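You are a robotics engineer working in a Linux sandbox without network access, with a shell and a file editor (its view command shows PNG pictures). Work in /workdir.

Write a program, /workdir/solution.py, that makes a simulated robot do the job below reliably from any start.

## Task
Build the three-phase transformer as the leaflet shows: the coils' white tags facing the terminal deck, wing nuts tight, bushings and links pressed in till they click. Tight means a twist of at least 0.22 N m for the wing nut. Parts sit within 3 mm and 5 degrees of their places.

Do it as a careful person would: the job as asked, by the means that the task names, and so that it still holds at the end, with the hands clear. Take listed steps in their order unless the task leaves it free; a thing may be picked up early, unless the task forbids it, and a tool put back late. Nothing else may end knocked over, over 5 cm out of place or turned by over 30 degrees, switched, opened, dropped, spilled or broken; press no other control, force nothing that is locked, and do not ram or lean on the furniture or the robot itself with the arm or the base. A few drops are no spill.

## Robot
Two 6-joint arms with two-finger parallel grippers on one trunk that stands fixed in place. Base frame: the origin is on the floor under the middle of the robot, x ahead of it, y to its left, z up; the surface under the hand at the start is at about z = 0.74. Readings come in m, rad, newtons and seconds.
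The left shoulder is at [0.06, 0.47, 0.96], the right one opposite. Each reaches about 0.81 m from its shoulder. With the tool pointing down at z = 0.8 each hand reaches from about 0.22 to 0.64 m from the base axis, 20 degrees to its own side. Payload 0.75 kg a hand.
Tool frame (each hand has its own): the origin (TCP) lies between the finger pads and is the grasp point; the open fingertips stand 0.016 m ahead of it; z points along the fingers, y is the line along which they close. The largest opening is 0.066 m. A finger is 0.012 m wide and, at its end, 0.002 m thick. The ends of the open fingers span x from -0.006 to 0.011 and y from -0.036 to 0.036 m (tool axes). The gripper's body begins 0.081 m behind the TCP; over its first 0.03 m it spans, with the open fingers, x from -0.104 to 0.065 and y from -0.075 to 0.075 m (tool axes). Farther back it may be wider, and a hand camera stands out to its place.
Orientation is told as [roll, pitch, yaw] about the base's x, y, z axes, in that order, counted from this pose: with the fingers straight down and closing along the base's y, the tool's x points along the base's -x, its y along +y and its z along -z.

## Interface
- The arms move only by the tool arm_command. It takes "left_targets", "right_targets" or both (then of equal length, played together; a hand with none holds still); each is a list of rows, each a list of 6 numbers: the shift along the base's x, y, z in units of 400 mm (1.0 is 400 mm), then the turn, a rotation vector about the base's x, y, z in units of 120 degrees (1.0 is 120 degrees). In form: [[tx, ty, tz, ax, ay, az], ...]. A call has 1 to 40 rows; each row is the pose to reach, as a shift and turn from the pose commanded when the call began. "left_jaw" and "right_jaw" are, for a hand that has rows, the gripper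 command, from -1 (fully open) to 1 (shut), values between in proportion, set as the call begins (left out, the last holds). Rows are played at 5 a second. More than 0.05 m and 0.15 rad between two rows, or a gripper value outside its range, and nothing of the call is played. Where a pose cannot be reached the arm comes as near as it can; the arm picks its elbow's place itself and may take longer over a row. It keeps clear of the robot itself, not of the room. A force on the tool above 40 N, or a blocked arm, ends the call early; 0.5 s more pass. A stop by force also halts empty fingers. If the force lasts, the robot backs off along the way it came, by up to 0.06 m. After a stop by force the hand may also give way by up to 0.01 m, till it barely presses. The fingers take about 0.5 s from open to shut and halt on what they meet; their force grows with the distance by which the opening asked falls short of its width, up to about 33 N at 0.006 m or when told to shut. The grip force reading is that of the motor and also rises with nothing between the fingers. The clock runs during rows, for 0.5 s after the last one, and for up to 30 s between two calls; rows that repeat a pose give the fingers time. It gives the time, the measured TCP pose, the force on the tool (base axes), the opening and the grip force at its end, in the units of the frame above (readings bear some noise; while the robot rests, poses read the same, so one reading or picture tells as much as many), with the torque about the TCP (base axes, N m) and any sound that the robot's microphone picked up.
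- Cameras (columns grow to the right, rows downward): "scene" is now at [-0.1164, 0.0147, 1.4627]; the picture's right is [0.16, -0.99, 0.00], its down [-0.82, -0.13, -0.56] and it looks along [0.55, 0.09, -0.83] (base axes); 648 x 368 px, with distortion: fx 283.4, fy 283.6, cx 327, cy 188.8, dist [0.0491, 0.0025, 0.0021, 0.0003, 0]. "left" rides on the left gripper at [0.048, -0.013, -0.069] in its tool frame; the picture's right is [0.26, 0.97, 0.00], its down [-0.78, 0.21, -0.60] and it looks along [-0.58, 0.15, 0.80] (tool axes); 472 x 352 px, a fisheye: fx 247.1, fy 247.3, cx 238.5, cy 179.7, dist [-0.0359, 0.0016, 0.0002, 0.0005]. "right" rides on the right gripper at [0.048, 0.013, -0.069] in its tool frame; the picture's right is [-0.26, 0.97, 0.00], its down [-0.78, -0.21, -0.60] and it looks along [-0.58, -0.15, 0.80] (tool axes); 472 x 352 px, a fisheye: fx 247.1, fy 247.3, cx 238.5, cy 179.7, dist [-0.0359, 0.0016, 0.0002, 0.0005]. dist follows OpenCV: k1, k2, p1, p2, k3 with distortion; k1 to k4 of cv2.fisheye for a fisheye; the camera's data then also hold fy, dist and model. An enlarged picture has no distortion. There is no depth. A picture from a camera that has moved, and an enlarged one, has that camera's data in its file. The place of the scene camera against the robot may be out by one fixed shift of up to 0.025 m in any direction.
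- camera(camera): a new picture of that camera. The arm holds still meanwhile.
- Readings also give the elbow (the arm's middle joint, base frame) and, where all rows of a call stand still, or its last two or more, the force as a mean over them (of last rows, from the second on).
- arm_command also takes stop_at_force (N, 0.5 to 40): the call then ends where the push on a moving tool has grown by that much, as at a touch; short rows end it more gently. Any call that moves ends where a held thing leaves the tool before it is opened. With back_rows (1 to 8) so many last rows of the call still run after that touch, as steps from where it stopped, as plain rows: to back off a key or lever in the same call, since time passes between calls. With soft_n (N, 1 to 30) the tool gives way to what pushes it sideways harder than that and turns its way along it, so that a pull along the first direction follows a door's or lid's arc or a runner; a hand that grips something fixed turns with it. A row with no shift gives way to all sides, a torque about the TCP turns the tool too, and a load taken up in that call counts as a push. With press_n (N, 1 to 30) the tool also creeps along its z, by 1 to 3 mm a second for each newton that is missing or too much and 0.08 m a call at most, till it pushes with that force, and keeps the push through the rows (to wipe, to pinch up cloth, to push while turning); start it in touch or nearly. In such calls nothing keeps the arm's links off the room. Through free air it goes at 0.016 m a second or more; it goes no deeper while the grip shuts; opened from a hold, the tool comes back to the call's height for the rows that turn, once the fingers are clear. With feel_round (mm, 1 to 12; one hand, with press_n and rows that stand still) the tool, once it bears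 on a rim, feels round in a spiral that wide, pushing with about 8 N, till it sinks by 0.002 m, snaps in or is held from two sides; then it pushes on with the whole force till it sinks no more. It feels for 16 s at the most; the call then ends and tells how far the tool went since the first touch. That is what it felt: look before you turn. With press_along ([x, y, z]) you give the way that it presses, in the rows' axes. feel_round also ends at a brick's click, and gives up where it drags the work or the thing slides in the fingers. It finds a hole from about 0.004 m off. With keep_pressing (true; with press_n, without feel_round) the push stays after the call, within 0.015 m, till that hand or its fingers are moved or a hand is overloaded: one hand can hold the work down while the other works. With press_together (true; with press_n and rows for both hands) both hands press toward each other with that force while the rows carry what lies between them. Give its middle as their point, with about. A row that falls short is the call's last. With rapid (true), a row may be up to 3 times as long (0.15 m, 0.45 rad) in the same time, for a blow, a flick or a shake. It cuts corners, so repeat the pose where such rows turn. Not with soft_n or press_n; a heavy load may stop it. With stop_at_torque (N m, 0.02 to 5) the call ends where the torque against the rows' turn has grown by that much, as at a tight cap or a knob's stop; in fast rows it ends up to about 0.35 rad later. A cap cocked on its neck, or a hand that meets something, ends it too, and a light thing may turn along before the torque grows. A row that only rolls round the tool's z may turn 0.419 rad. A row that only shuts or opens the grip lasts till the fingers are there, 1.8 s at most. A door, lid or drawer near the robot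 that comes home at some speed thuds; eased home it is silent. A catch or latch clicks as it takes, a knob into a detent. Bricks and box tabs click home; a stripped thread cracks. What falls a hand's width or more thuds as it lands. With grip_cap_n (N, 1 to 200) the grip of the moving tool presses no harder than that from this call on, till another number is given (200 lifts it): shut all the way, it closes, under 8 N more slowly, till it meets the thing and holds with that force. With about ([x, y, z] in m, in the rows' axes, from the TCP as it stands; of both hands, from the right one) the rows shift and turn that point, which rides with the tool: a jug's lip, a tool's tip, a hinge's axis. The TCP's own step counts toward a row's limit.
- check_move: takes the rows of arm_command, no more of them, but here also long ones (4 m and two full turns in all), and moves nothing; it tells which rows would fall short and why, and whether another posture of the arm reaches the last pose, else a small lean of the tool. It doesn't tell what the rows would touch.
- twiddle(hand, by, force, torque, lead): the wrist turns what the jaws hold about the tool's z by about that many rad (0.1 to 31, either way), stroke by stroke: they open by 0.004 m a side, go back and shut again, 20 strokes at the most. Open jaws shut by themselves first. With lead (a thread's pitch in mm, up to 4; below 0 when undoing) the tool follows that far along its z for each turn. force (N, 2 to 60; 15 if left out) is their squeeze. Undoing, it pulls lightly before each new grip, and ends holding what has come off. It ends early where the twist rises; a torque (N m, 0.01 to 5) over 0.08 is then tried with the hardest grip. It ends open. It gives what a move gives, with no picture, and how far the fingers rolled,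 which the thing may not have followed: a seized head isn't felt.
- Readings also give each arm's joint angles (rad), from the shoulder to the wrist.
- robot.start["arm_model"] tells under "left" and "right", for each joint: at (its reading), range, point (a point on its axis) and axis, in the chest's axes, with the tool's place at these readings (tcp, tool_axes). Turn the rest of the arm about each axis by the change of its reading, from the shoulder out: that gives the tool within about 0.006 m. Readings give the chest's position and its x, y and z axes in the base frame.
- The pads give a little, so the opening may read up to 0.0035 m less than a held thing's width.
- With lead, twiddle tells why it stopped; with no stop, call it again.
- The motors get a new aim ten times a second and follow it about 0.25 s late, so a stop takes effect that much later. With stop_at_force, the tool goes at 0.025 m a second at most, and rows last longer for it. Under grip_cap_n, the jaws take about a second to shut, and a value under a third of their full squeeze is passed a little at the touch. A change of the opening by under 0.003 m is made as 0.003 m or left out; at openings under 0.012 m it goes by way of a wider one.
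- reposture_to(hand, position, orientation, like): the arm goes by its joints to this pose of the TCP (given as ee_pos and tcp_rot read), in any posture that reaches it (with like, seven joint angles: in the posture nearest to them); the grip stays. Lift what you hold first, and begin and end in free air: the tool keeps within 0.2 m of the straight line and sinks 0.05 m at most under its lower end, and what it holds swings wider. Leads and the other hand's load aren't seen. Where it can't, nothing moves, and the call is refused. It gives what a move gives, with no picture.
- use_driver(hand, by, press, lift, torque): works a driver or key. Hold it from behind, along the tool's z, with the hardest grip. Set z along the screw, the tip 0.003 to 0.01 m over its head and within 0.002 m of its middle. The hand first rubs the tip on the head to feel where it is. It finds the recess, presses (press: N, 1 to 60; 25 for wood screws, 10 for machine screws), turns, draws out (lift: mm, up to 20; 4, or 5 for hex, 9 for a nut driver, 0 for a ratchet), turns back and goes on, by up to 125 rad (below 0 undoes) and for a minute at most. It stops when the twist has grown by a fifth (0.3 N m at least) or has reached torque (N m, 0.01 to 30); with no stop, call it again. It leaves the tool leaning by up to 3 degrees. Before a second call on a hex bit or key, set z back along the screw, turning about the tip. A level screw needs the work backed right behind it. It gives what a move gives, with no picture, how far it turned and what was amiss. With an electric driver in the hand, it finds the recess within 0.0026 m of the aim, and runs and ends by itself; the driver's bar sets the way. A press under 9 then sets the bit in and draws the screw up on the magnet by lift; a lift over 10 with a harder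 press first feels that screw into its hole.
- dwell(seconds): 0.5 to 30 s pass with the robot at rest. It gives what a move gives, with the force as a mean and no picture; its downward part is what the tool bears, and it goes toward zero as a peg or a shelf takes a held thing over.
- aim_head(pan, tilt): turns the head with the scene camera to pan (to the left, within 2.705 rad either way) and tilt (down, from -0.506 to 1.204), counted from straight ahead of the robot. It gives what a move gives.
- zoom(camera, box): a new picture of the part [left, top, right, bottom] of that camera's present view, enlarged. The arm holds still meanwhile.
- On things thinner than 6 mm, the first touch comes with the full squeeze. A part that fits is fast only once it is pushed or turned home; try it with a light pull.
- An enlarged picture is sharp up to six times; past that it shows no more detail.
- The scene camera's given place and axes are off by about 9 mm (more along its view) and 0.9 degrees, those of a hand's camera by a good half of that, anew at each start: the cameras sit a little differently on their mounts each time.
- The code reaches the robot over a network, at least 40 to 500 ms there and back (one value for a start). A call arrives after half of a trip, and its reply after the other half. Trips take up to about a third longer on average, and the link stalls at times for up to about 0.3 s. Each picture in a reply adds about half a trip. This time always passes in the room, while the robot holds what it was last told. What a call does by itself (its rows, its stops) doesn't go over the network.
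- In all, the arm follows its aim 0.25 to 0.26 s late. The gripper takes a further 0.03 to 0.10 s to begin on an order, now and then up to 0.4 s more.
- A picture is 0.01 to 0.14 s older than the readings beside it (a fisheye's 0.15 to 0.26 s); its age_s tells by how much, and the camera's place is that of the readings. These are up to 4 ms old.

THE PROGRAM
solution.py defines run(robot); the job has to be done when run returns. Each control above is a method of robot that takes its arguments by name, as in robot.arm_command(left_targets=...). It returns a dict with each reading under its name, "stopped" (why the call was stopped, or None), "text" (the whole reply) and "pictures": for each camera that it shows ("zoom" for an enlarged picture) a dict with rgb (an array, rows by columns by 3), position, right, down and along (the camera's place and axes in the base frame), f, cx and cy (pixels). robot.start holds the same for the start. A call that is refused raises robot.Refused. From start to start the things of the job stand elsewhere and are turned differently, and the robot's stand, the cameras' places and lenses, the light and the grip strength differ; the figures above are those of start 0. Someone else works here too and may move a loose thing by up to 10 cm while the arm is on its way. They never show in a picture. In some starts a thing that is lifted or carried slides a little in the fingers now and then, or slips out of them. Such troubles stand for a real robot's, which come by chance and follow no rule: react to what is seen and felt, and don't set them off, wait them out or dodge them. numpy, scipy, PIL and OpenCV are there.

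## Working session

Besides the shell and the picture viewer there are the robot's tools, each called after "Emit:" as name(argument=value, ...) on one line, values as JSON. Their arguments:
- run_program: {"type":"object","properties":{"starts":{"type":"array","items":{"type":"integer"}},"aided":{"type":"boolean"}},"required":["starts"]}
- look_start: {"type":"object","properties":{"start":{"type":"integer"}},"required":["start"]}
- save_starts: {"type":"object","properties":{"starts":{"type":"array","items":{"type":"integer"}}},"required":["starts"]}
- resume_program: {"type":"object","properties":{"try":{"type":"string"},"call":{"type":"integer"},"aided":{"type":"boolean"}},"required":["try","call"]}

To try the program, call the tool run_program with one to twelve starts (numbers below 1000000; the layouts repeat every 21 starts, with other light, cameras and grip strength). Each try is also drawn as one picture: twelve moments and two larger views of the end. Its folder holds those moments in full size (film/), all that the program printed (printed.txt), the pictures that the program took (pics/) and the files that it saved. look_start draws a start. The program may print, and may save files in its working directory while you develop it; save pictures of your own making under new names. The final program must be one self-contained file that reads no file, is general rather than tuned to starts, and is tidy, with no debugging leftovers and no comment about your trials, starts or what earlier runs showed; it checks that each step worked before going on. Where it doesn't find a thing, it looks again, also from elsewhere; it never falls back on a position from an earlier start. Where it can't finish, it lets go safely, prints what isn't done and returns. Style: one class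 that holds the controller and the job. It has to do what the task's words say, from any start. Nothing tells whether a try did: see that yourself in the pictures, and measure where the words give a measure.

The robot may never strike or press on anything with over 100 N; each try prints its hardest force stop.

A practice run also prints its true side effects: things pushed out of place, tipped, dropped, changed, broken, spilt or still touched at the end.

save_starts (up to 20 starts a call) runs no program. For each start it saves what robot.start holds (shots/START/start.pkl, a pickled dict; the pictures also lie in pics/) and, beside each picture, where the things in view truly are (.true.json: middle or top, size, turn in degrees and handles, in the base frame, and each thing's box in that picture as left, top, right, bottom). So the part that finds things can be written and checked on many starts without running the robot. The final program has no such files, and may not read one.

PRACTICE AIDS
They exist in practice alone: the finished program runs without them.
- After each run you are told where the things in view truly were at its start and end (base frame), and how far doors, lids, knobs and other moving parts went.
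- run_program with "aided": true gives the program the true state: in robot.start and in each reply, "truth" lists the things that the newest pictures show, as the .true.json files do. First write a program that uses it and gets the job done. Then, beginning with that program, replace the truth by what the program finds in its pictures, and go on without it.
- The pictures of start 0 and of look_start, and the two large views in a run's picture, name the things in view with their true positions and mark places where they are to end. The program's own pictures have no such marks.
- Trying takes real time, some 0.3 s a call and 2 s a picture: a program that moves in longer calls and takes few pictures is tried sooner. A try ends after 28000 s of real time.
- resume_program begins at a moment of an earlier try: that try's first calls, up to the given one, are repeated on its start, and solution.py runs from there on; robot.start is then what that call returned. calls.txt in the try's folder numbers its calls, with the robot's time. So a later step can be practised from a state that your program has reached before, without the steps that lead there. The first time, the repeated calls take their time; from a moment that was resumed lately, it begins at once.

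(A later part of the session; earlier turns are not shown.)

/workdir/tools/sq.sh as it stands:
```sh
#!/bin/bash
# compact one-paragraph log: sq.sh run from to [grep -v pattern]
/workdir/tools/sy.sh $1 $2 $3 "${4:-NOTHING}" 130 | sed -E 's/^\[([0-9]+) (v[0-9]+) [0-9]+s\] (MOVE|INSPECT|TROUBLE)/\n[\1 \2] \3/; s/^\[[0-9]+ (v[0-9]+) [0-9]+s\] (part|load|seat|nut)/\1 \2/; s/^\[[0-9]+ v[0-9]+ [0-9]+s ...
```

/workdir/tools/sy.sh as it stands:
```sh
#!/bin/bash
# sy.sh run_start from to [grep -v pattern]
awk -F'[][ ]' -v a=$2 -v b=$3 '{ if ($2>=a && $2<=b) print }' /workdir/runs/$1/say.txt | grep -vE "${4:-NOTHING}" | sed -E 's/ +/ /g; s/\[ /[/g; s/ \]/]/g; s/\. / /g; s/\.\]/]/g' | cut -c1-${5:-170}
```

```bash
cd /workdir && cat src/models.py | sed -n 1,116p; cat tools/s24.py
```

```text
# ---------------------------------------------------------------- the kit and the gripper

TABLE = 0.74
PITCH = 68.0
LIMB_FOOT, LIMB_TOP, STUD_TOP = 34.0, 112.0, 142.5
DECK, PIN_X, PIN_TOP, SOCKET_X, SOCKET_TOP = 22.0, -64.2, 35.2, -98.2, 31.5


def base_shape():
    pieces = [box((-119, 35), (-119, 119), (0, 12.4), "grey", seen=False),
              box((-114.8, -44.4), (-97.5, 97.5), (12.4, DECK), "brown", step=4),
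              box((-12.7, 12.7), (-82, 82), (12, LIMB_FOOT - 1), "grey", seen=False)]
    for s in (-1, 1):
        pieces += [box(sorted((s * 12.5, s * 21.4)), (-97.7, 97.7), (12.4, LIMB_FOOT), "maroon", step=4),
                   rod(3, (LIMB_TOP, STUD_TOP), "steel", (0, s * PITCH), 0.8, 2)]
        pieces += [box((x - 6, x + 6), (s * 109 - 6, s * 109 + 6), (12, 16.5), "grey", seen=False) for x in (25, -109)]
        pieces += [rod(10.85, (DECK, SOCKET_TOP), "blue", (SOCKET_X, s * y), 1.5, 2.5) for y in (22, 46.1)]
    for y, paint in ((PITCH, "yellow"), (0, "green"), (-PITCH, "red")):
        pieces += [rod(12.75, (LIMB_FOOT - 1, LIMB_TOP), "grey", (0, y), 1.5),
                   rod(2.5, (DECK, PIN_TOP), "brass", (PIN_X, y), 1.2, 2),
                   box((-104.9, -90.8), (y - 8, y + 8), (DECK, DECK + 0.3), paint, step=2.5)]
    return shape(*pieces)


def tube(bore, radius, height, paint, lead, bands=()):
    wall = [(radius - 0.7, 0), (radius, 0.7), (radius, height - 0.7), (radius - 0.7, height)]
    stripes = [(radius, z, p) for low, high in bands for z, p in ((low, "copper"), (high, paint))]
    mouth = [(bore, lead), (bore + lead, 0)]
    before, after = mouth + wall[:2], wall[2:] + [(bore + lead, height), (bore, height - lead)] + mouth
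    return lathe([(r, z, paint) for r, z in before] + stripes + [(r, z, paint) for r, z in after],
                 solids=[(bore, wall)], step=2.5)


def outer_coil(paint):
    return shape(tube(20.5, 29, 56, paint, 2, [(4, 13.8), (42.2, 52)]),
                 box((22.4, 30.1), (-7.1, 7.1), (11.8, 56.4), "white", step=1.2))


def nut_shape():
    boss = [(7.2, 0), (8, 0.8), (8, 11.4), (7.2, 12.2)]
    wing = [(5, 1.6), (14, 5), (18, 11), (18, 19), (15, 22), (10, 21), (5, 9.9)]
    return shape(lathe([(r, z, "brass") for r, z in [(0, 0)] + boss + [(0, 12.2)]], solids=[(0, boss)], step=1.2),
                 *[hull([(s * x, y, z) for x, z in wing for y in (-2, 2)], "brass", step=1.2) for s in (-1, 1)])


def bushing_shape():
    foot = [(10.7, 0), (11.7, 1), (11.7, 13), (10.7, 14)]
    sheds = [[(8, z - 2), (12.8, z - 0.3), (12.8, z + 0.3), (8, z + 3)] for z in (16, 25.7, 35.6)]
    profile = [(r, z, "brass") for r, z in [(0, 0)] + foot[:3]]
    profile += [(r, z, "white") for r, z in foot[3:] + sum(sheds, [])[1:] + [(8, 42.8)]]
    profile += [(r, z, "brass") for r, z in [(5.9, 42.8), (5.9, 46.9), (2.9, 46.9), (2.9, 53), (0, 53)]]
    stretches = [foot, [(8, 14), (8, 42.8)], [(5.9, 42.8), (5.9, 46.9)], [(2.9, 46.9), (2.9, 53)]] + sheds
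    return shape(lathe(profile, solids=[(0, s) for s in stretches], step=1.5))


def link_shape():
    pin = [(1.1, -8.0), (1.9, -6.4), (1.9, 0)]
    return shape(box((-18, 18), (-7.1, 7.1), (0, 26.2), "blue", 1.0, step=2),
                 *[lathe([(r, z, "brass") for r, z in [(0, -8.3)] + pin], (x, 0), 0.8, [(0, pin)]) for x in (-12, 12)])


def yoke_shape():
    return shape(box((-81, 81), (-12, 12), (0, 21), "grey", sharp=True),
                 *[box((x - 6.5, x + 6.5), (-6.5, 6.5), (20.9, 21.1), "white", step=2) for x in (-PITCH, PITCH)])


def rest_shape():
    return shape(box((-52, 52), (-23, 23), (0, 4.5), "tan"),
                 *[box((x - 9, x + 9), (-14, 14), (4.5, 22), "tan", step=6) for x in (-27, 27)])


def finger_pieces(opening):
    tip = [(-2.5, 0, 16), (7.5, 0, 16), (-2.5, 1.67, 16), (7.5, 1.67, 16)]
    waist = [(-15.2, 3.44, -20), (17.5, 3.44, -20), (-15.2, 18, -20), (14.4, 18, -20)]
    root = [(x, y, z) for x, z in ((-26, -50), (24, -40), (-26, -81), (22, -81)) for y in (7, 31)]
    pieces = []
    for s in (-1, 1):
        end, rest = (np.array(c) * [1, s, 1] + [0, s * opening / MM / 2, 0] for c in (tip + waist, waist + root))
        pieces += [hull(end, "dark", step=1.5), hull(rest, "dark", seen=False)]
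        pieces[-2].edges = pieces[-2].edges[pieces[-2].edges[:, 2] > -0.019]
    return pieces


def palm_pieces(hand):
    side = SIDE[hand]
    blocks = [((-20, 26), (-75, 75), (-111, -81)), ((-22, 26), (-18, 18), (-150, -111)),
              ((-104, -58), (-22, 22), (-128, -84)), ((-60, -20), (-14, 14), (-140, -108)),
              ((26, 50), (side * 8 - 7, side * 8 + 7), (-98, -80)), ((45, 65), (side * 15 - 9, side * 15 + 9), (-90, -70)),
              ((-24, 24), (-30, 30), (-220, -150))]
    return [box(*b, "dark", seen=False) for b in blocks]


@cache
def fingers_shape(millimetres):
    return shape(*finger_pieces(millimetres * MM))


@cache
def gripper_skin(hand, millimetres):
    """Points on the gripper at that opening, and the room that each should keep from other things."""
    pieces = finger_pieces(millimetres * MM)
    groups = [(pieces[::2], 0.003, 0.001), (pieces[1::2], 0.007, 0.003), (palm_pieces(hand), 0.011, 0.005)]
    points = [skin([s for p in group for s in p.solids], spacing) for group, spacing, _ in groups]
    return np.vstack(points), np.concatenate([np.full(len(p), g[2]) for p, g in zip(points, groups)])


BASE = base_shape()
SHAPES = {"ring": shape(tube(13.55, 28, 11, "tan", 0.9)),
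          "inner": shape(tube(13.4, 19.5, 64, "white", 2.3, [(4.5, 59.5)])),
          "yellow": outer_coil("yellow"), "green": outer_coil("green"), "red": outer_coil("red"),
          "yoke": yoke_shape(), "nut": nut_shape(), "bushing": bushing_shape(), "link": link_shape(),
          "rest": rest_shape()}
PLATFORM = (shape(box((-300, 170), (-700, 700), (700, 840), "dark", seen=False)), pose())
LEAFLET = shape(hull([(x, y, z) for x, z in ((125, 0), (255, 280), (320, 280), (320, 0)) for y in (-220, 220)], "white",
                     seen=False))
CLUTTER = shape(box((150, 800), (-700, 700), (700, 810), "dark", seen=False))
import glob,re,pickle,numpy as np
rows=[]
for d in sorted(glob.glob('/workdir/runs/0[34]*_start*/')):
    try: L=open(d+'say.txt').read().split('\n')
    except: continue
    log=None
    for i,l in enumerate(L):
        if 'MOVE nut' in l and ' seat ' in l:
            seq=[]
            for m in L[i+1:]:
                if 'MOVE' in m or 'TROUBLE' in m or re.search(r'\]\s+nut (True|False)',m): end=m; break
                seq.append(m)
            seats=[k for k,m in enumerate(seq) if '   seat ' in m]
            if not seats: continue
            tail=seq[seats[-1]:]; stop=next((k for k,m in enumerate(tail) if 'checkpoint' in m),None)
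            pre=tail[:stop-1] if stop else tail
            pr=[m for m in pre if 'press True' in m]; gl=[m for m in pre if 'glide' in m]
            if not gl: continue
            last=(pr or gl)[-1]; n=int(last[1:].split()[0])
            h=float(pr[-1].split()[-1]) if pr else 5.5+float(re.search(r'err \[([^\]]*)\]',gl[-1]).group(1).split()[2])
            log=log or pickle.load(open(d+'log.pkl','rb')); hand=l.split()[5]
            z=[log[k]['reply'].get(hand+'_ee_pos',[0,0,0])[2] for k in (n-1,n)]; w=log[n]['reply'].get(hand+'_width',0)
            res=re.sub(r'^\[.*?\]\s+','',end); res=' '.join(res.split()[1:3]+res.split()[5:7]) if res.startswith('nut') else res[13:35]
            rows.append(f"{d.split('/')[-2][:3]}_{d.split('start')[-1][:-1]} n{len(seats)} {'p' if pr else 'g'}{h:.1f}>{h+(z[1]-z[0])*1000:.1f} w{w*1000:.0f} {res}")
print(len(rows)); [print(' | '.join(rows[i:i+3])) for i in range(0,len(rows),3)]
```

```bash
cd /workdir && cat src/grips.py; cat src/vision.py | sed -n 60,203p
```

```text
# ---------------------------------------------------------------- grips and seats

WIDEST = 0.066
HAND_CAMERA = np.array([0.048, 0.0, -0.069])


def pinches(width, point, depth, yaws=(0,), cost=0.0):
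    """Tool poses in a part's frame that close on it across the yaw, with the pads that deep over the point (mm)."""
    pad = pose(np.array([-2.5, 0, -depth]) * MM)
    return [(pose(np.array(point) * MM, aimed(yaw, tilt)) @ pad, width * MM, cost)
            for yaw in yaws for tilt in np.radians(np.arange(-175, 180, 10))]


RAKE_GRIPS = [grip for grip in pinches(23.4, (0, 0, 5), 11, cost=3.0) if 0.7 < grip[0][2, 2] < 0.85]
GULLET = np.array(list(product((-0.01, 0.0, 0.01), (-0.008, 0.0, 0.008), np.arange(-0.08, 0.0, 0.008))))
RAKE_HOLDS, RAKE_TIP = [inverse(tool) for tool, _, _ in RAKE_GRIPS[1:]], 0.053 * Z


@cache
def grips_of(kind):
    """The ways to hold a part that keep the rest of the gripper off it."""
    quarter, all_round = (np.pi / 2,), np.arange(24) * np.pi / 12
    found = {"ring": lambda: pinches(56, (0, 0, 9), 11),
             "inner": lambda: pinches(39, (0, 0, 54), 10) + pinches(39, (0, 0, 32), 9, cost=0.3),
             "yoke": lambda: pinches(24, (0, 0, 13), 9),
             "nut": lambda: pinches(36, (0, 0, 15), 12, quarter),
             "bushing": lambda: pinches(25.6, (0, 0, 27), 11) + RAKE_GRIPS,
             "link": lambda: pinches(36, (0, 0, 16), 13, quarter)}.get(
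        kind, lambda: pinches(58, (0, 0, 47), 11, all_round))()
    usable = []
    for tool, width, cost in found:
        points, margins = gripper_skin("right", int(min(width / MM + 8, 66)))
        if clearance(apply(tool, points), margins, [(SHAPES[kind], pose())]) > 0:
            overhead = max(1 - np.linalg.norm(apply(tool, HAND_CAMERA)[:2]) / 0.04, 0)
            usable.append((tool, width, cost + overhead * (kind in ("nut", "bushing", "link"))))
    tools, widths, costs = map(np.array, zip(*usable))
    return SimpleNamespace(tools=tools, widths=widths, costs=costs)


@cache
def hooks_of(kind):
    """Tool poses in a hollow part's frame that put both fingertips, or the upper one, down its bore."""
    found, top = [], SHAPES[kind].corners[:, 2].max()
    hands = [(0, 8, 0), (np.pi, 8, 0)] + [(side * np.pi / 2, opening, side * (opening / 2 + 1))
                                          for side in (1, -1) for opening in (32, 40, 50)]
    for tilt, (roll, opening, tip), ahead in product(np.radians(np.arange(0, 70, 5)), hands, (-10, -5, 0, 7, 14)):
        points, margins = gripper_skin("right", opening)
        for depth in (14, 10, 7, 4):
            tool = (pose((ahead * MM, 0, top - depth * MM), aimed(0, tilt) @ spin(2, roll))
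                    @ pose(np.array([-2.5, -tip, -16]) * MM))
            if clearance(apply(tool, points), margins, [(SHAPES[kind], pose())]) > 0.0002:
                found.append((tool, opening * MM, 0.15 * (14 - depth)))
                break
    tools, widths, costs = map(np.array, zip(*found))
    return SimpleNamespace(tools=tools, widths=widths, costs=costs)


@cache
def skin_of(kind, spacing=0.008):
    return skin(SHAPES[kind].solids, spacing)


def open_topped(part):
    return part.kind in WALLS and abs(part.where[2, 2]) > 0.9


def rough_pinches(tools, part, span, weight):
    """Centre these tool poses on what lies within span of them; returns them, the widths and how unsure each hold is."""
    middle, points = middle_of(part), apply(part.where, skin_of(part.kind, 0.0015 + 0.025 * SHAPES[part.kind].reach))
    points = points[np.linalg.norm((points - middle)[:, :2], axis=1) < 0.045]
    local = (points - tools[:, None, :3, 3]).astype(np.float32) @ tools[:, :3, :3].astype(np.float32)
    back = 0.016 - local[..., 2]
    inside = np.minimum(back, 0.005 + 0.3 * back - np.abs(local[..., 0] - 0.0025))
    inside[(back > 0.036) | (np.abs(local[..., 1]) > span)] = -1
    reaches, slopes, touches = [], [], []
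    for side in (1, -1):
        rim, pad, core = (np.where(inside > margin, side * local[..., 1] - 0.095 * back, -1)
                          for margin in (-0.0015, 0.0, 0.003))
        near = pad > pad.max(1, keepdims=True) - 0.0007
        reaches.append(pad.max(1))
        slopes.append((rim.max(1) - core.max(1)) / 0.0045)
        touches.append((local * near[..., None]).sum(1) / near.sum(1, keepdims=True))
    widths, slope = reaches[0] + reaches[1], np.maximum(*slopes)
    skew = np.linalg.norm((touches[0] - touches[1])[:, ::2], axis=1) / np.maximum(widths, 0.005)
    held = (tools @ pose((touches[0] + touches[1]) / 2))[:, :3, 3]
    lever = np.linalg.norm((held - middle)[:, :2], axis=1) * weight
    widest = min(0.028 if part.kind == "bushing" else 0.0595, 1.5 * span)
    sound = (widths > 0.005) & (widths < widest) & (slope < 0.7) & (skew < 1.1) & (lever < 0.06)
    return (tools @ pose(np.outer(reaches[0] - reaches[1], Y) / 2), widths,
            np.where(sound, 2 * sum(slopes) + 2 * skew + 25 * lever, np.inf))


def seat(kind, x, y, z, entry, yaw=None, releases=((0, 0),)):
    """A part's place on the base and the height of what it is threaded over (mm).

    It may be let go in any of the listed ways: so many mm short of its place and leaning by so many degrees.
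    """
    where = pose(np.array([x, y, z]) * MM, spin(2, yaw or 0.0))
    ways = [SimpleNamespace(where=nudged(where, np.radians([0, 0, 0, 0, -lean, 0]), apply(where, 0.003 * Z)),
                            gap=gap * MM, lean=lean, cost=0.06 * gap + 0.4 * lean + 3 * (lean > 0)) for gap, lean in releases]
    mouth = z + 64 if kind in COILS else LIMB_TOP if kind in ("ring", "inner") else entry
    return SimpleNamespace(kind=kind, where=where, rise=(entry - z) * MM, mouth=(mouth - z) * MM, releases=ways,
                           copies=np.array(ROUND) if yaw is None else KIT[kind].copies,
                           fast=kind not in ("nut", "bushing", "link"))


def seats_in_order():
    limbs = [(0, LIMB_TOP), (PITCH, STUD_TOP), (-PITCH, STUD_TOP)]
    slides = [(gap, 0) for gap in (0, 15, 30, 45, 60)]
    return ([seat("ring", 0, y, LIMB_FOOT, top, None, slides) for y, top in limbs]
            + [seat("inner", 0, y, LIMB_FOOT + 11, top, None, slides[:4]) for y, top in limbs]
            + [seat(kind, 0, y, LIMB_FOOT + 11, top, np.pi, slides[:4]) for kind, (y, top) in zip(COILS, limbs)]
            + [seat("yoke", 0, 0, LIMB_TOP, STUD_TOP, np.pi / 2, [(0, 0), (19, 5), (22, 10), (24, 15), (25, 20)])]
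            + [seat("nut", 0, y, LIMB_TOP + 21, STUD_TOP) for y in (PITCH, -PITCH)]
            + [seat("bushing", PIN_X, y, DECK, PIN_TOP) for y in (0, PITCH, -PITCH)]
            + [seat("link", SOCKET_X, y, SOCKET_TOP, SOCKET_TOP + 8.3, np.pi / 2) for y in (34, -34)])


def finger_gains(rgb):
    """Colour gains that take the cast off the fingers, which are the darkest thing in the picture."""
    pixels = rgb.reshape(-1, 3) + 1.0
    return gains_for(pixels[pixels.sum(1) <= np.percentile(pixels.sum(1), 25)], np.ones(3))


def make_view(picture, where, gains):
    rgb = (picture["rgb"] / 255.0 * gains).astype(np.float32)
    return SimpleNamespace(rgb=rgb, where=where, f=picture["f"], centre=np.array([picture["cx"], picture["cy"]]) - 0.5,
                           size=np.array(rgb.shape[1::-1]), blurred={})


def smoothed(view, sigma):
    if sigma not in view.blurred:
        view.blurred[sigma] = cv2.GaussianBlur(view.rgb, (0, 0), sigma)
    return view.blurred[sigma]


def project(view, points):
    local = apply(inverse(view.where), points)
    depth = np.maximum(local[..., 2:], 1e-3)
    return local[..., :2] / depth * view.f + view.centre, depth[..., 0]


def sample(image, pixels):
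    return cv2.remap(image, np.ascontiguousarray(pixels, np.float32), None, cv2.INTER_LINEAR,
                     borderMode=cv2.BORDER_REPLICATE)


def outline(view, body, where, others=(), most=500):
    """The body's edge points that this view shows, with their normals in the picture, pointing off the paint."""
    rows, eye = body.edges, apply(inverse(where), view.where[:3, 3])
    sight = unit(eye - rows[:, :3])
    first, second = (sight * rows[:, 6:9]).sum(1), (sight * rows[:, 9:12]).sum(1)
    crease = (rows[:, 17] > 0) & (np.minimum(first, second) > 0.08)
    index = np.nonzero(((first > 0) != (second > 0)) | crease)[0]
    points = apply(where, rows[index, :3])
    pixels, depth = project(view, points)
    inside = (depth > 0.015) & (pixels > 3).all(1) & (pixels < view.size - 4).all(1)
    index, points = index[inside], points[inside]
    for blocker, place, grow in [(body, where, -0.0002)] + list(others):
        free = ~hidden(view.where[:3, 3], points, blocker, place, grow)
        index, points = index[free], points[free]
    if len(index) > most:
        index = index[np.linspace(0, len(index) - 1, most).astype(int)]
    rows, crease, front = rows[index], crease[index], first[index] > 0
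    pixels, _ = project(view, apply(where, rows[:, :3]))
    along = unit(project(view, apply(where, rows[:, :3] + 1e-4 * rows[:, 3:6]))[0] - pixels)
    normals = np.column_stack([along[:, 1], -along[:, 0]])
    away = np.where(crease[:, None], -rows[:, 12:15], rows[:, 6:9] + rows[:, 9:12])
    normals *= np.sign(((project(view, apply(where, rows[:, :3] + 1e-4 * away))[0] - pixels) * normals).sum(1))[:, None]
    return SimpleNamespace(index=index, points=rows[:, :3], pixels=pixels, normals=normals, crease=crease,
                           paint=np.where(front, rows[:, 15], rows[:, 16]).astype(int))


def edge_strength(inner, outer, paint, crease):
    contrast = np.linalg.norm(inner - outer, axis=-1) / (inner.max(-1) + outer.max(-1) + 0.15)
    other = np.where(crease, 1, 1 - 0.6 * likeness(tint(outer), paint))
    return contrast / (contrast + 0.12) * (0.1 + 0.9 * resemblance(inner, paint)) * other


def find_edges(view, seen, reach):
    """For each outline point: how far along its normal the best edge lies, and how clear that is."""
    steps = np.arange(-reach - 3, reach + 4)
    along = np.column_stack([-seen.normals[:, 1], seen.normals[:, 0]])
    line = seen.pixels[:, None] + steps[:, None] * seen.normals[:, None]
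    colours = sum(sample(smoothed(view, 0.7), line + k * along[:, None]) for k in (-1.0, 0.0, 1.0)) / 3
    slope = np.linalg.norm(colours[:, 2:] - colours[:, :-2], axis=2)[:, 1:-1]
    before, here, after = slope[:, :-2], slope[:, 1:-1], slope[:, 2:]
    strength = edge_strength(colours[:, 1:-5], colours[:, 5:-1], seen.paint[:, None], seen.crease[:, None])
    strength = strength * ((here >= before) & (here > after))
    shift = steps[3:-3] + 0.5 * (before - after) / np.minimum(before - 2 * here + after, -1e-6)
    best = np.argmax(strength * np.exp(-0.5 * (steps[3:-3] / (0.6 * reach)) ** 2), axis=1)
    row = np.arange(len(best))
    return np.where(strength[row, best] > 0, shift[row, best], reach), strength[row, best]


def nudged(where, step, pivot):
    """The pose shifted by step[:3] and turned by step[3:] about the pivot."""
    rotation = turn(step[3:])
    return pose(pivot + step[:3] + rotation @ (where[:3, 3] - pivot), rotation @ where[:3, :3])


def offset(where, origin, pivot):
    """The step that nudges origin to where."""
    return np.r_[apply(where @ inverse(origin), pivot) - pivot, turn_of(where[:3, :3] @ origin[:3, :3].T)]


def belief(shift, angle, axes=np.eye(3)):
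    """Information matrix of a pose known to so many mm and degrees along and about these axes."""
    weights = np.r_[np.broadcast_to(np.multiply(shift, MM), 3), np.broadcast_to(np.radians(angle), 3)] ** -2.0
    both = np.kron(np.eye(2), axes)
    return both @ np.diag(weights) @ both.T


def refine(views, body, start, expected, prior, others=(), reaches=(8, 6, 4, 3, 3)):
    """Fit the body's pose to the edges in the views; prior tells how firmly the expected pose is held."""
    where, pivot = start, apply(expected, body.middle)
    result = SimpleNamespace(where=start, score=0.0, count=0, support=0.0, information=prior)
    for reach in reaches:
        slopes, misses, strengths = [], [], []
        for view in views:
            seen = outline(view, body, where, others)
            if len(seen.index) == 0:
                continue
            miss, strength = find_edges(view, seen, reach)
            points = apply(where, seen.points)
            depth = project(view, points)[1]
            across = np.column_stack([seen.normals * view.f, -(seen.normals * (seen.pixels - view.centre)).sum(1)])
            push = across @ view.where[:3, :3].T / depth[:, None]
            slopes.append(np.column_stack([push, np.cross(points - pivot, push)]))
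            misses.append(miss)
            strengths.append(strength)
        if sum(map(len, misses)) < 8:
            return result
        slope, miss, strength = np.vstack(slopes), np.concatenate(misses), np.concatenate(strengths)
        strayed, step = offset(where, expected, pivot), np.zeros(6)
        for scale in (0.7 * reach, 0.4 * reach, 0.25 * reach):
            weight = np.minimum(strength / 0.4, 1) ** 2 / (1 + ((miss - slope @ step) / scale) ** 2) ** 2 * 0.5
            information = slope.T @ (slope * weight[:, None]) + prior
            step = np.linalg.solve(information, slope.T @ (weight * miss) - prior @ strayed)
        where = nudged(where, step, pivot)
        agree = np.minimum(strength / 0.4, 1) * np.exp(-0.5 * ((miss - slope @ step) / 1.2) ** 2)
        result = SimpleNamespace(where=where, score=agree.mean(), count=len(agree), support=agree.sum(),
                                 information=information)
    return result


def slide(view, body, where, radius, others=(), cells=7):
    """Shift the body across the line of sight, by up to radius, to where its outline fits best."""
    seen = outline(view, body, where, others, most=150)
    if len(seen.index) < 8:
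        return where, 0.0
    depth = np.median(project(view, apply(where, seen.points))[1])
    cell = max(1.0, round(radius * view.f / depth / cells))
    grid = np.array(list(product(np.arange(-cells, cells + 1) * cell, repeat=2)))
    image = smoothed(view, min(0.5 * cell + 0.3, 3.3))
    spots, side = seen.pixels[:, None] + grid, (0.6 * cell + 1) * seen.normals[:, None]
    strength = edge_strength(sample(image, spots - side), sample(image, spots + side), seen.paint[:, None],
                             seen.crease[:, None]).mean(0)
    best = np.argmax(strength * (1 - 0.05 * (grid ** 2).sum(1) / (cells * cell) ** 2))
    return pose(view.where[:3, :2] @ grid[best] * depth / view.f) @ where, strength[best]
```

```bash
cd /workdir/tools && python3 s24.py | head -c 6000; ./sq.sh 044_start117 0 2000 | grep -a "MOVE nut" | head -c 5000
```

```text
82
031_27 n1 p6.4>6.9 w35 True 0.87 z 4.4 | 031_27 n1 p5.1>9.3 w35 True 0.79 z 5.1 | 031_7 n2 p6.7>10.0 w35 True 0.8 z 5.5
031_7 n1 p5.4>-3.4 w35 True 0.88 z 5.5 | 031_9 n1 p5.4>7.4 w35 True 0.88 z 6.3 | 031_9 n1 p5.7>3.6 w15 the part slipped out o
032_10 n1 g6.3>4.6 w35 True 0.8 z 6.1 | 032_10 n1 g6.1>10.1 w35 True 0.85 z 5.6 | 032_11 n2 p5.7>8.3 w35 True 0.85 z 5.2
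032_12 n1 p5.6>3.9 w35 True 0.85 z 5.5 | 032_12 n1 p5.2>5.8 w35 True 0.88 z 4.9 | 032_13 n1 g5.2>2.9 w35 True 0.89 z 5.2
032_13 n1 g5.9>3.2 w35 True 0.86 z 6.0 | 032_21 n1 p7.3>9.4 w35 True 0.8 z 5.2 | 032_21 n1 g4.4>-0.6 w35 True 0.9 z 5.5
032_25 n1 g7.3>9.7 w35 True 0.71 z 6.1 | 032_25 n5 p6.3>9.0 w35 True 0.89 z 6.2 | 033_14 n1 p5.1>7.5 w35 True 0.81 z 4.2
033_14 n5 p5.5>8.1 w35 True 0.92 z 5.9 | 033_16 n1 g6.0>6.7 w35 True 0.84 z 6.2 | 033_16 n1 p7.7>10.3 w35 True 0.89 z 5.3
033_17 n1 p6.8>1.5 w35 True 0.8 z 5.3 | 033_17 n1 g5.0>-0.0 w35 True 0.87 z 5.1 | 033_18 n1 p6.8>5.0 w35 True 0.81 z 5.7
033_18 n1 g5.0>3.3 w34 True 0.92 z 5.1 | 033_19 n1 g6.9>8.8 w35 True 0.88 z 5.2 | 033_19 n1 p5.9>8.3 w35 True 0.86 z 5.7
033_20 n1 p6.4>6.6 w35 True 0.8 z 5.6 | 033_20 n1 g6.2>5.7 w35 True 0.87 z 5.9 | 036_32 n1 p5.8>6.8 w35 True 0.87 z 5.5
036_35 n1 p5.4>7.2 w35 True 0.83 z 4.6 | 036_35 n1 p6.0>9.7 w35 True 0.86 z 5.8 | 036_36 n1 p5.3>-5.2 w35 True 0.78 z 5.8
036_36 n1 g7.2>-1.0 w34 True 0.77 z 5.2 | 036_39 n1 p5.5>4.8 w35 True 0.79 z 5.6 | 036_39 n1 p7.4>6.5 w3 the part slipped out o
036_40 n1 p7.2>8.8 w35 True 0.87 z 5.9 | 036_40 n1 g16.7>16.8 w34 the part slipped out o | 036_42 n1 g6.2>9.8 w35 True 0.85 z 5.4
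036_42 n1 g7.5>1.1 w35 True 0.9 z 5.3 | 038_103 n1 g7.4>8.3 w35 True 0.85 z 4.9 | 038_103 n1 g4.6>7.1 w35 True 0.8 z 5.2
038_60 n1 g6.8>6.1 w35 True 0.78 z 6.4 | 038_60 n1 g9.8>7.4 w14 the part slipped out o | 039_105 n1 g7.1>0.8 w14 the part slipped out o
039_105 n1 g5.7>-4.6 w35 True 0.91 z 5.6 | 039_106 n2 p6.4>6.0 w35 True 0.87 z 5.3 | 039_106 n5 g6.1>-2.0 w35 True 0.86 z 5.0
039_107 n1 p6.3>5.9 w34 True 0.77 z 6.0 | 039_107 n1 p7.5>9.2 w34 True 0.74 z 5.3 | 039_108 n1 g6.0>4.2 w35 True 0.86 z 5.6
039_108 n2 g6.6>3.7 w34 True 0.87 z 5.6 | 039_110 n1 g6.7>0.5 w35 True 0.84 z 4.9 | 039_110 n1 p7.3>-5.9 w35 True 0.85 z 5.3
039_112 n1 p6.4>10.3 w35 True 0.86 z 4.5 | 039_112 n4 p6.0>-1.9 w35 True 0.88 z 4.9 | 039_113 n1 p6.1>6.6 w35 True 0.86 z 6.5
039_113 n2 g5.0>-1.9 w15 the part slipped out o | 039_114 n1 p6.7>6.6 w35 True 0.81 z 6.3 | 039_114 n1 p5.1>6.5 w35 True 0.87 z 6.0
039_115 n1 p6.2>7.3 w35 True 0.83 z 5.8 | 039_115 n1 g6.8>10.7 w35 True 0.88 z 5.6 | 044_117 n3 p8.9>6.5 w35 True 0.52 z 6.2
044_117 n1 p9.4>3.0 w35 False 0.15 z 10.7 | 044_119 n1 g6.4>8.1 w35 True 0.81 z 5.4 | 044_119 n1 g6.2>8.5 w35 True 0.86 z 6.3
044_120 n2 p5.9>-7.9 w35 True 0.87 z 5.7 | 044_120 n2 p5.7>1.2 w35 True 0.82 z 5.2 | 044_121 n1 p6.7>6.4 w35 True 0.87 z 6.5
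044_121 n1 g6.5>9.3 w35 True 0.86 z 5.4 | 044_122 n1 p6.0>1.0 w34 True 0.84 z 5.5 | 044_122 n1 g5.8>0.5 w35 True 0.87 z 4.8
044_123 n1 g7.2>5.9 w35 True 0.76 z 5.7 | 044_123 n1 g5.5>3.0 w34 True 0.88 z 5.2 | 044_124 n3 p6.8>8.7 w35 True 0.84 z 5.0
044_124 n1 p5.1>7.4 w34 True 0.8 z 5.5 | 044_125 n1 g7.1>7.7 w35 True 0.84 z 5.4 | 044_125 n1 g-6.5>916.4 w35 the hand did not rise
044_132 n1 p6.6>9.2 w35 True 0.87 z 5.3 | 044_132 n5 p7.4>2.1 w35 True 0.85 z 5.4 | 044_137 n1 p6.7>7.7 w35 True 0.84 z 5.1
044_137 n1 p6.7>10.7 w35 True 0.82 z 5.9
[414 v129] MOVE nut right seat d0 L0 2.8 [364 -152 748] h164t36 h60t55F [565 88 873] w36 a0 M8.8/12.2; v130 part nut 0.88/106 [-1.5 2.1 0.2] [0.1 -0.1 0.6]; g [1.9 1.7 1.5] [5 -3 -5] F [1 1 1] w51.7; v131 part nut 0.85/106 [-0.1 -0.2 -0.4] [0.1 -0.2 -0.3]; g [1 0.2 0.3] [-4 -2 -3] F [0 0 1] w51.7; shut w 34.8 g 33.1 T [-0.07 0.14 0.08]; g [-0.3 -0.7 0.5] [-1 -4 -4] F [5 4 -2] w34.8; v132 load True 0.83 4 [-1.3 0 0.3] [-0.3 -1.3 -0.3]; g [-2.1 0.3 -3.7] [-11 5 1] F [-2 0 -0] w34.8; v133 load True 0.78 4 [0.4 -0 0.7] [-0.1 4.5 0.6]; v134 seat 0.66/260 [-4.8 0.9 -0.7] [0.1 -1 0.2]; g [-1 1 -0.7] [-4 1 1] F [-7 -7 -0] w34.8; g [-0.5 -0.9 0.8] [2 2 4] F [6 5 -2] w34.8; g [1 -1.6 -2.1] [1 3 -6] F [-7 -6 1] w34.8; g [2.3 0.4 4.2] [6 -7 0] F [-6 -6 0] w34.8; press from 9.7; push 3 [2.2 0.2 9] [7 -8 4] F [8 5 5] w34.8; push 6 [1.2 -0.6 8.7] [-2 -4 4] F [7 4 7] w34.8; press False to 11.2; g [0.6 0.4 1.4] [-2 4 -4] F [5 4 -2] w34.8; v135 load True 0.8 4 [0.1 -0 0] [0.1 -0.2 0.1]; v136 seat 0.66/279 [-4.1 0.8 0] [0 -1.1 0.3]; g [0.4 1.3 0.9] [-3 -8 6] F [1 1 -1] w34.8; g [0.1 1.4 -3.9] [6 1 1] F [8 6 2] w34.8; g [-1.1 -0.5 -3.8] [-7 6 3] F [-1 -1 -1] w34.8; g [1.9 2 2.4] [6 -1 -4] F [-7 -6 9] 
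[651 v155] MOVE nut right seat d0 L0 2.7 [463 -354 748] h-28t14 h90t75F [565 -48 873] w36 a0 M7.1/12.2; v156 part nut 0.76/109 [-3.5 -0.7 -1.2] [-0.3 -0.3 -0.4]; g [-2 -1 0.3] [-3 3 7] F [-2 -1 1] w52.8; v157 part nut 0.78/106 [0.2 0.1 0.1] [-0.4 -0.1 -0.3]; g [-2 1.3 -0.9] [0 -1 -4] F [-2 -1 2] w52.8; shut w 34.8 g 32.9 T [-0.03 0.03 0.01]; g [-0.3 -1.3 -1.3] [1 7 3] F [1 1 -3] w34.8; v158 load True 0.75 4 [-1 -0 0] [-0.5 -0.1 -0]; g [-0.2 -0.8 -2.4] [-10 1 1] F [2 2 0] w34.8; v159 load True 0.78 4 [0 0 -0.1] [0 -0.2 0.1]; v160 seat 0.66/65 [-1.4 -0.8 -1.3] [-0.2 0.1 -0]; g [-1.1 -0.4 -3.7] [0 2 -0] F [4 1 -0] w34.8; g [2.3 0.7 8.6] [10 -1 -2] F [2 1 -2] w34.8; g [0.6 -0.6 -5.3] [-2 1 -8] F [-5 -2 2] w34.8; g [-0.1 -0.6 2.7] [1 -2 0] F [-7 -3 2] w34.8; press from 8.2; push 3 [0.2 -0.1 7.5] [1 -2 0] F [2 0 1] w34.8; press True to 9.4;  ['heard: thud'] ; g [2.3 2.3 6] [13 -10 3] F [4 3 -2] w52.8; checkpoint nut on; sweep right 108 ['h94t45', 'h40t45', 'h-14t45']; g [0.2 -0.5 -1.5] [3 6 -10] F [-4 -3 1] w47.8; v161 nut False 0.15 yaw 136 z 10.7 []; g [-0.1 1.7 4.4] [8 -6 5] F [-1 -1 1] w47.8; g [-0.6 0.4 -1.8] [1 9 -1] F [1 1 1] w47.8; shut w 5.4 g 33.2 T [0.19 -0.13 -0.03]; stroke 1
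[1069 v323] MOVE nut right rough 1.2 [455 -213 751] h127t46 h-23t46 [360 -0 740] w35 a12 M8.7/12.2; v324 part nut 0.11/22 [-0.2 -7 -0.7] [0 0.1 -6.6]; 
```

```bash
cd /workdir/tools && cat lv.py; sed -n 1,75p ../src/shapes.py; sed -n 1,58p ../src/vision.py
```

```text
"""logged views: for r,v in views_of(run_glob, kind)"""
from off import *
import glob
def view_of(r):
    rgb=cv2.imdecode(r['rgb'],1); return SimpleNamespace(rgb=(rgb/255).astype(np.float32),where=r['where'],f=r['f'],centre=r['centre'],size=np.array(rgb.shape[1::-1]),blurred={})
def others_of(r,kind,near):
    P=r['parts']; me=min((p for p in P if p['kind']==kind),key=lambda p:np.linalg.norm(p['where'][:3,3]-near[:3,3]),default=None)
    return me,[(BASE,r['base'],0.001)]+[(SHAPES[p['kind']],p['where'],0.001) for p in P if p is not me]+[(fingers_shape(round(o/MM)),t,0.001) for o,t in zip(r['openings'],r['tools'])]
def views_of(pat,kinds):
    for d in sorted(glob.glob(f'/workdir/runs/{pat}/views.pkl')):
        for i,r in enumerate(pickle.load(open(d,'rb'))):
            if r['fits'] and r['fits'][0][0] in kinds and len({f[0] for f in r['fits']})==1: yield d.split('/')[-2],i,r
# ---------------------------------------------------------------- shapes
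# A shape holds convex solids (for sight lines and clearances) and points along its edges,
# each with the two faces that meet there (for matching pictures). Sizes are given in mm.

MM = 0.001
PAINTS = ["grey", "steel", "white", "brown", "maroon", "blue", "brass", "tan", "copper", "yellow", "green", "red",
          "dark", "table"]


def edge_rows(a, b, normals, into, paints, sharp, step):
    """Rows of point, tangent, two normals, the way into the first face, two paints and sharpness."""
    a, b = np.atleast_2d(a), np.atleast_2d(b)
    count = max(1, int(round(np.linalg.norm(b[0] - a[0]) / step)))
    rest = np.column_stack([unit(b - a), np.atleast_2d(normals[0]), np.atleast_2d(normals[1]), np.atleast_2d(into),
                            np.tile([PAINTS.index(paints[0]), PAINTS.index(paints[1]), sharp], (len(a), 1))])
    return np.vstack([np.column_stack([(a + (b - a) * (i + 0.5) / count) * MM, rest]) for i in range(count)])


def hull(corners, paint, step=3.0, sharp=False, seen=True):
    corners = np.asarray(corners, float)
    outer = ConvexHull(corners)
    rows = [np.zeros((0, 18))]
    for i, (face, beside) in enumerate(zip(outer.simplices, outer.neighbors) if seen else ()):
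        for k, j in enumerate(beside):
            first, second = outer.equations[i, :3], outer.equations[j, :3]
            if j > i and first @ second < 0.9995:
                a, b = corners[np.delete(face, k)]
                into = np.cross(first, unit(b - a))
                into *= np.sign(into @ (corners[face[k]] - a))
                rows.append(edge_rows(a, b, (first, second), into, (paint, paint), sharp and first @ second < 0.5, step))
    return SimpleNamespace(edges=np.vstack(rows), solids=[corners[outer.vertices] * MM])


def box(xs, ys, zs, paint, bevel=0.0, **options):
    low, high = np.array([xs, ys, zs], float).T
    signs = np.array(list(product((-1, 1), repeat=3)))
    corners = [(low + high) / 2 + signs * ((high - low) / 2 - bevel * (1 - axis)) for axis in np.eye(3)]
    return hull(np.unique(np.vstack(corners), axis=0), paint, **options)


def lathe(profile, at=(0, 0), step=3.0, solids=(), creases=()):
    """A turned shape. The profile lists (radius, height, paint of the face that follows), outside going up.

    Solids are (bore, [(radius, height), ...]) for each convex stretch.
    """
    sides = 48 if max(p[0] for p in profile) > 8 else 24
    angle = np.arange(sides) * 2 * np.pi / sides
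    half = np.pi / sides
    centre = np.array([*at, 0.0])

    def around(radial, axial, phase):
        return np.column_stack([radial * np.cos(angle + phase), radial * np.sin(angle + phase), np.full(sides, axial)])

    rz = np.array([p[:2] for p in profile], float)
    ways = unit(np.diff(rz, axis=0))
    rows = []
    for i, (dr, dz) in enumerate(ways):
        paint = profile[i][2]
        if abs(dz) > 0.2:
            rows.append(edge_rows(around(*rz[i], 0) + centre, around(*rz[i + 1], 0) + centre,
                                  (around(dz, -dr, half), around(dz, -dr, -half)), around(1, 0, np.pi / 2),
                                  (paint, paint), False, step))
        if i:
            (pr, pz), before = ways[i - 1], profile[i - 1][2]
            marked = before != paint or i in creases
            if marked or pr * dz - pz * dr > 0.01:
                ring, along = around(*rz[i], half) + centre, around(0.01, 0, half + np.pi / 2)
                every = max(1, int(step / (2 * half * rz[i, 0])))
                rows.append(edge_rows(ring - along, ring + along, (around(dz, -dr, half), around(pz, -pr, half)),
                                      around(dr, dz, half), (paint, before), marked, step)[::every])
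    blocks = []
    for bore, outline in solids:
        rings = np.array([around(r, z, 0)[::sides // 12] + centre for r, z in outline])
        if bore:
            inner = np.array([around(bore * 1.04, z, 0)[::sides // 12] + centre for z in (outline[0][1], outline[-1][1])])
# ---------------------------------------------------------------- matching shapes to pictures

TABLE_COLOUR = np.array([0.72, 0.88, 1.10])
# For each paint: its tint, how far that scatters, and the share of it that gloss may leave.
TINTS = {"grey": (-0.01, -0.09, 0.1, 0.3), "steel": (0.0, -0.04, 0.12, 0.3), "white": (0.02, 0.02, 0.1, 0.0),
         "brown": (0.37, 0.3, 0.12, 0.55), "maroon": (0.63, 0.31, 0.15, 0.55), "blue": (-0.26, -0.57, 0.09, 0.8),
         "brass": (0.21, 0.5, 0.12, 0.55), "tan": (0.15, 0.33, 0.09, 0.6), "copper": (0.48, 0.5, 0.12, 0.55),
         "yellow": (0.2, 0.66, 0.12, 0.55), "green": (-0.64, 0.06, 0.14, 0.55), "red": (0.71, 0.31, 0.13, 0.55),
         "dark": (0.04, 0.02, 0.14, 0.55), "table": (-0.13, -0.25, 0.05, 0.75)}
TINT_TABLE = np.array([TINTS[p] for p in PAINTS], np.float32)
PALE = np.isin(PAINTS, ("white", "tan", "brass"))


def tint(rgb):
    top = rgb.max(-1) + 0.04
    return np.stack([(rgb[..., 0] - rgb[..., 1]) / top, ((rgb[..., 0] + rgb[..., 1]) / 2 - rgb[..., 2]) / top], -1)


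def likeness(tints, paint):
    """How well tints fit a paint, from 0 to 1."""
    wanted, spread = TINT_TABLE[paint, :2], TINT_TABLE[paint, 2]
    share = np.clip((tints * wanted).sum(-1) / ((wanted ** 2).sum(-1) + 1e-6), TINT_TABLE[paint, 3], 1.25)
    return np.exp(-0.5 * ((tints - share[..., None] * wanted) ** 2).sum(-1) / spread ** 2)


def resemblance(rgb, paint):
    """How well colours fit a paint, from 0 to 1, given that glare bleaches a pale one."""
    return np.maximum(likeness(tint(rgb), paint), 0.7 * PALE[paint] * (rgb[..., :2].min(-1) > 0.85))


def camera_pose(picture):
    left, _, right = np.linalg.svd(np.array([picture["right"], picture["down"], picture["along"]]).T)
    return pose(picture["position"], left @ right)


def frame_box(lens, where, points):
    """The box round these points in the whole picture of a camera with this lens and pose."""
    local = apply(inverse(where), points)
    local[:, 2] = np.maximum(local[:, 2], 0.2 * np.linalg.norm(local, axis=1))
    matrix = np.array([[lens["f"], 0, lens["cx"]], [0, lens["fy"], lens["cy"]], [0, 0, 1]])
    mapping = cv2.fisheye.projectPoints if lens["model"] == "fisheye" else cv2.projectPoints
    pixels = mapping(local[None], np.zeros(3), np.zeros(3), matrix, np.array(lens["dist"], float))[0].reshape(-1, 2)
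    size = np.array(lens["rgb"].shape[1::-1])
    return np.r_[np.clip(pixels.min(0), 0, size - 40), np.clip(pixels.max(0), 40, size)]


def gains_for(pixels, colour):
    gains = colour / np.median(pixels / pixels.mean(1, keepdims=True), 0)
    return gains / gains.mean()


def table_gains(rgb):
    """Colour gains that give the table its usual colour, judged where it is well lit but not overexposed."""
    pixels = rgb.reshape(-1, 3) + 1.0
    red, green, blue = pixels.T
    table = pixels[(blue > red * 1.1) & (blue < red * 2.1) & (green > red * 1.02) & (green < blue) & (blue < 250)]
    if len(table) < 500:
        return np.ones(3)
```

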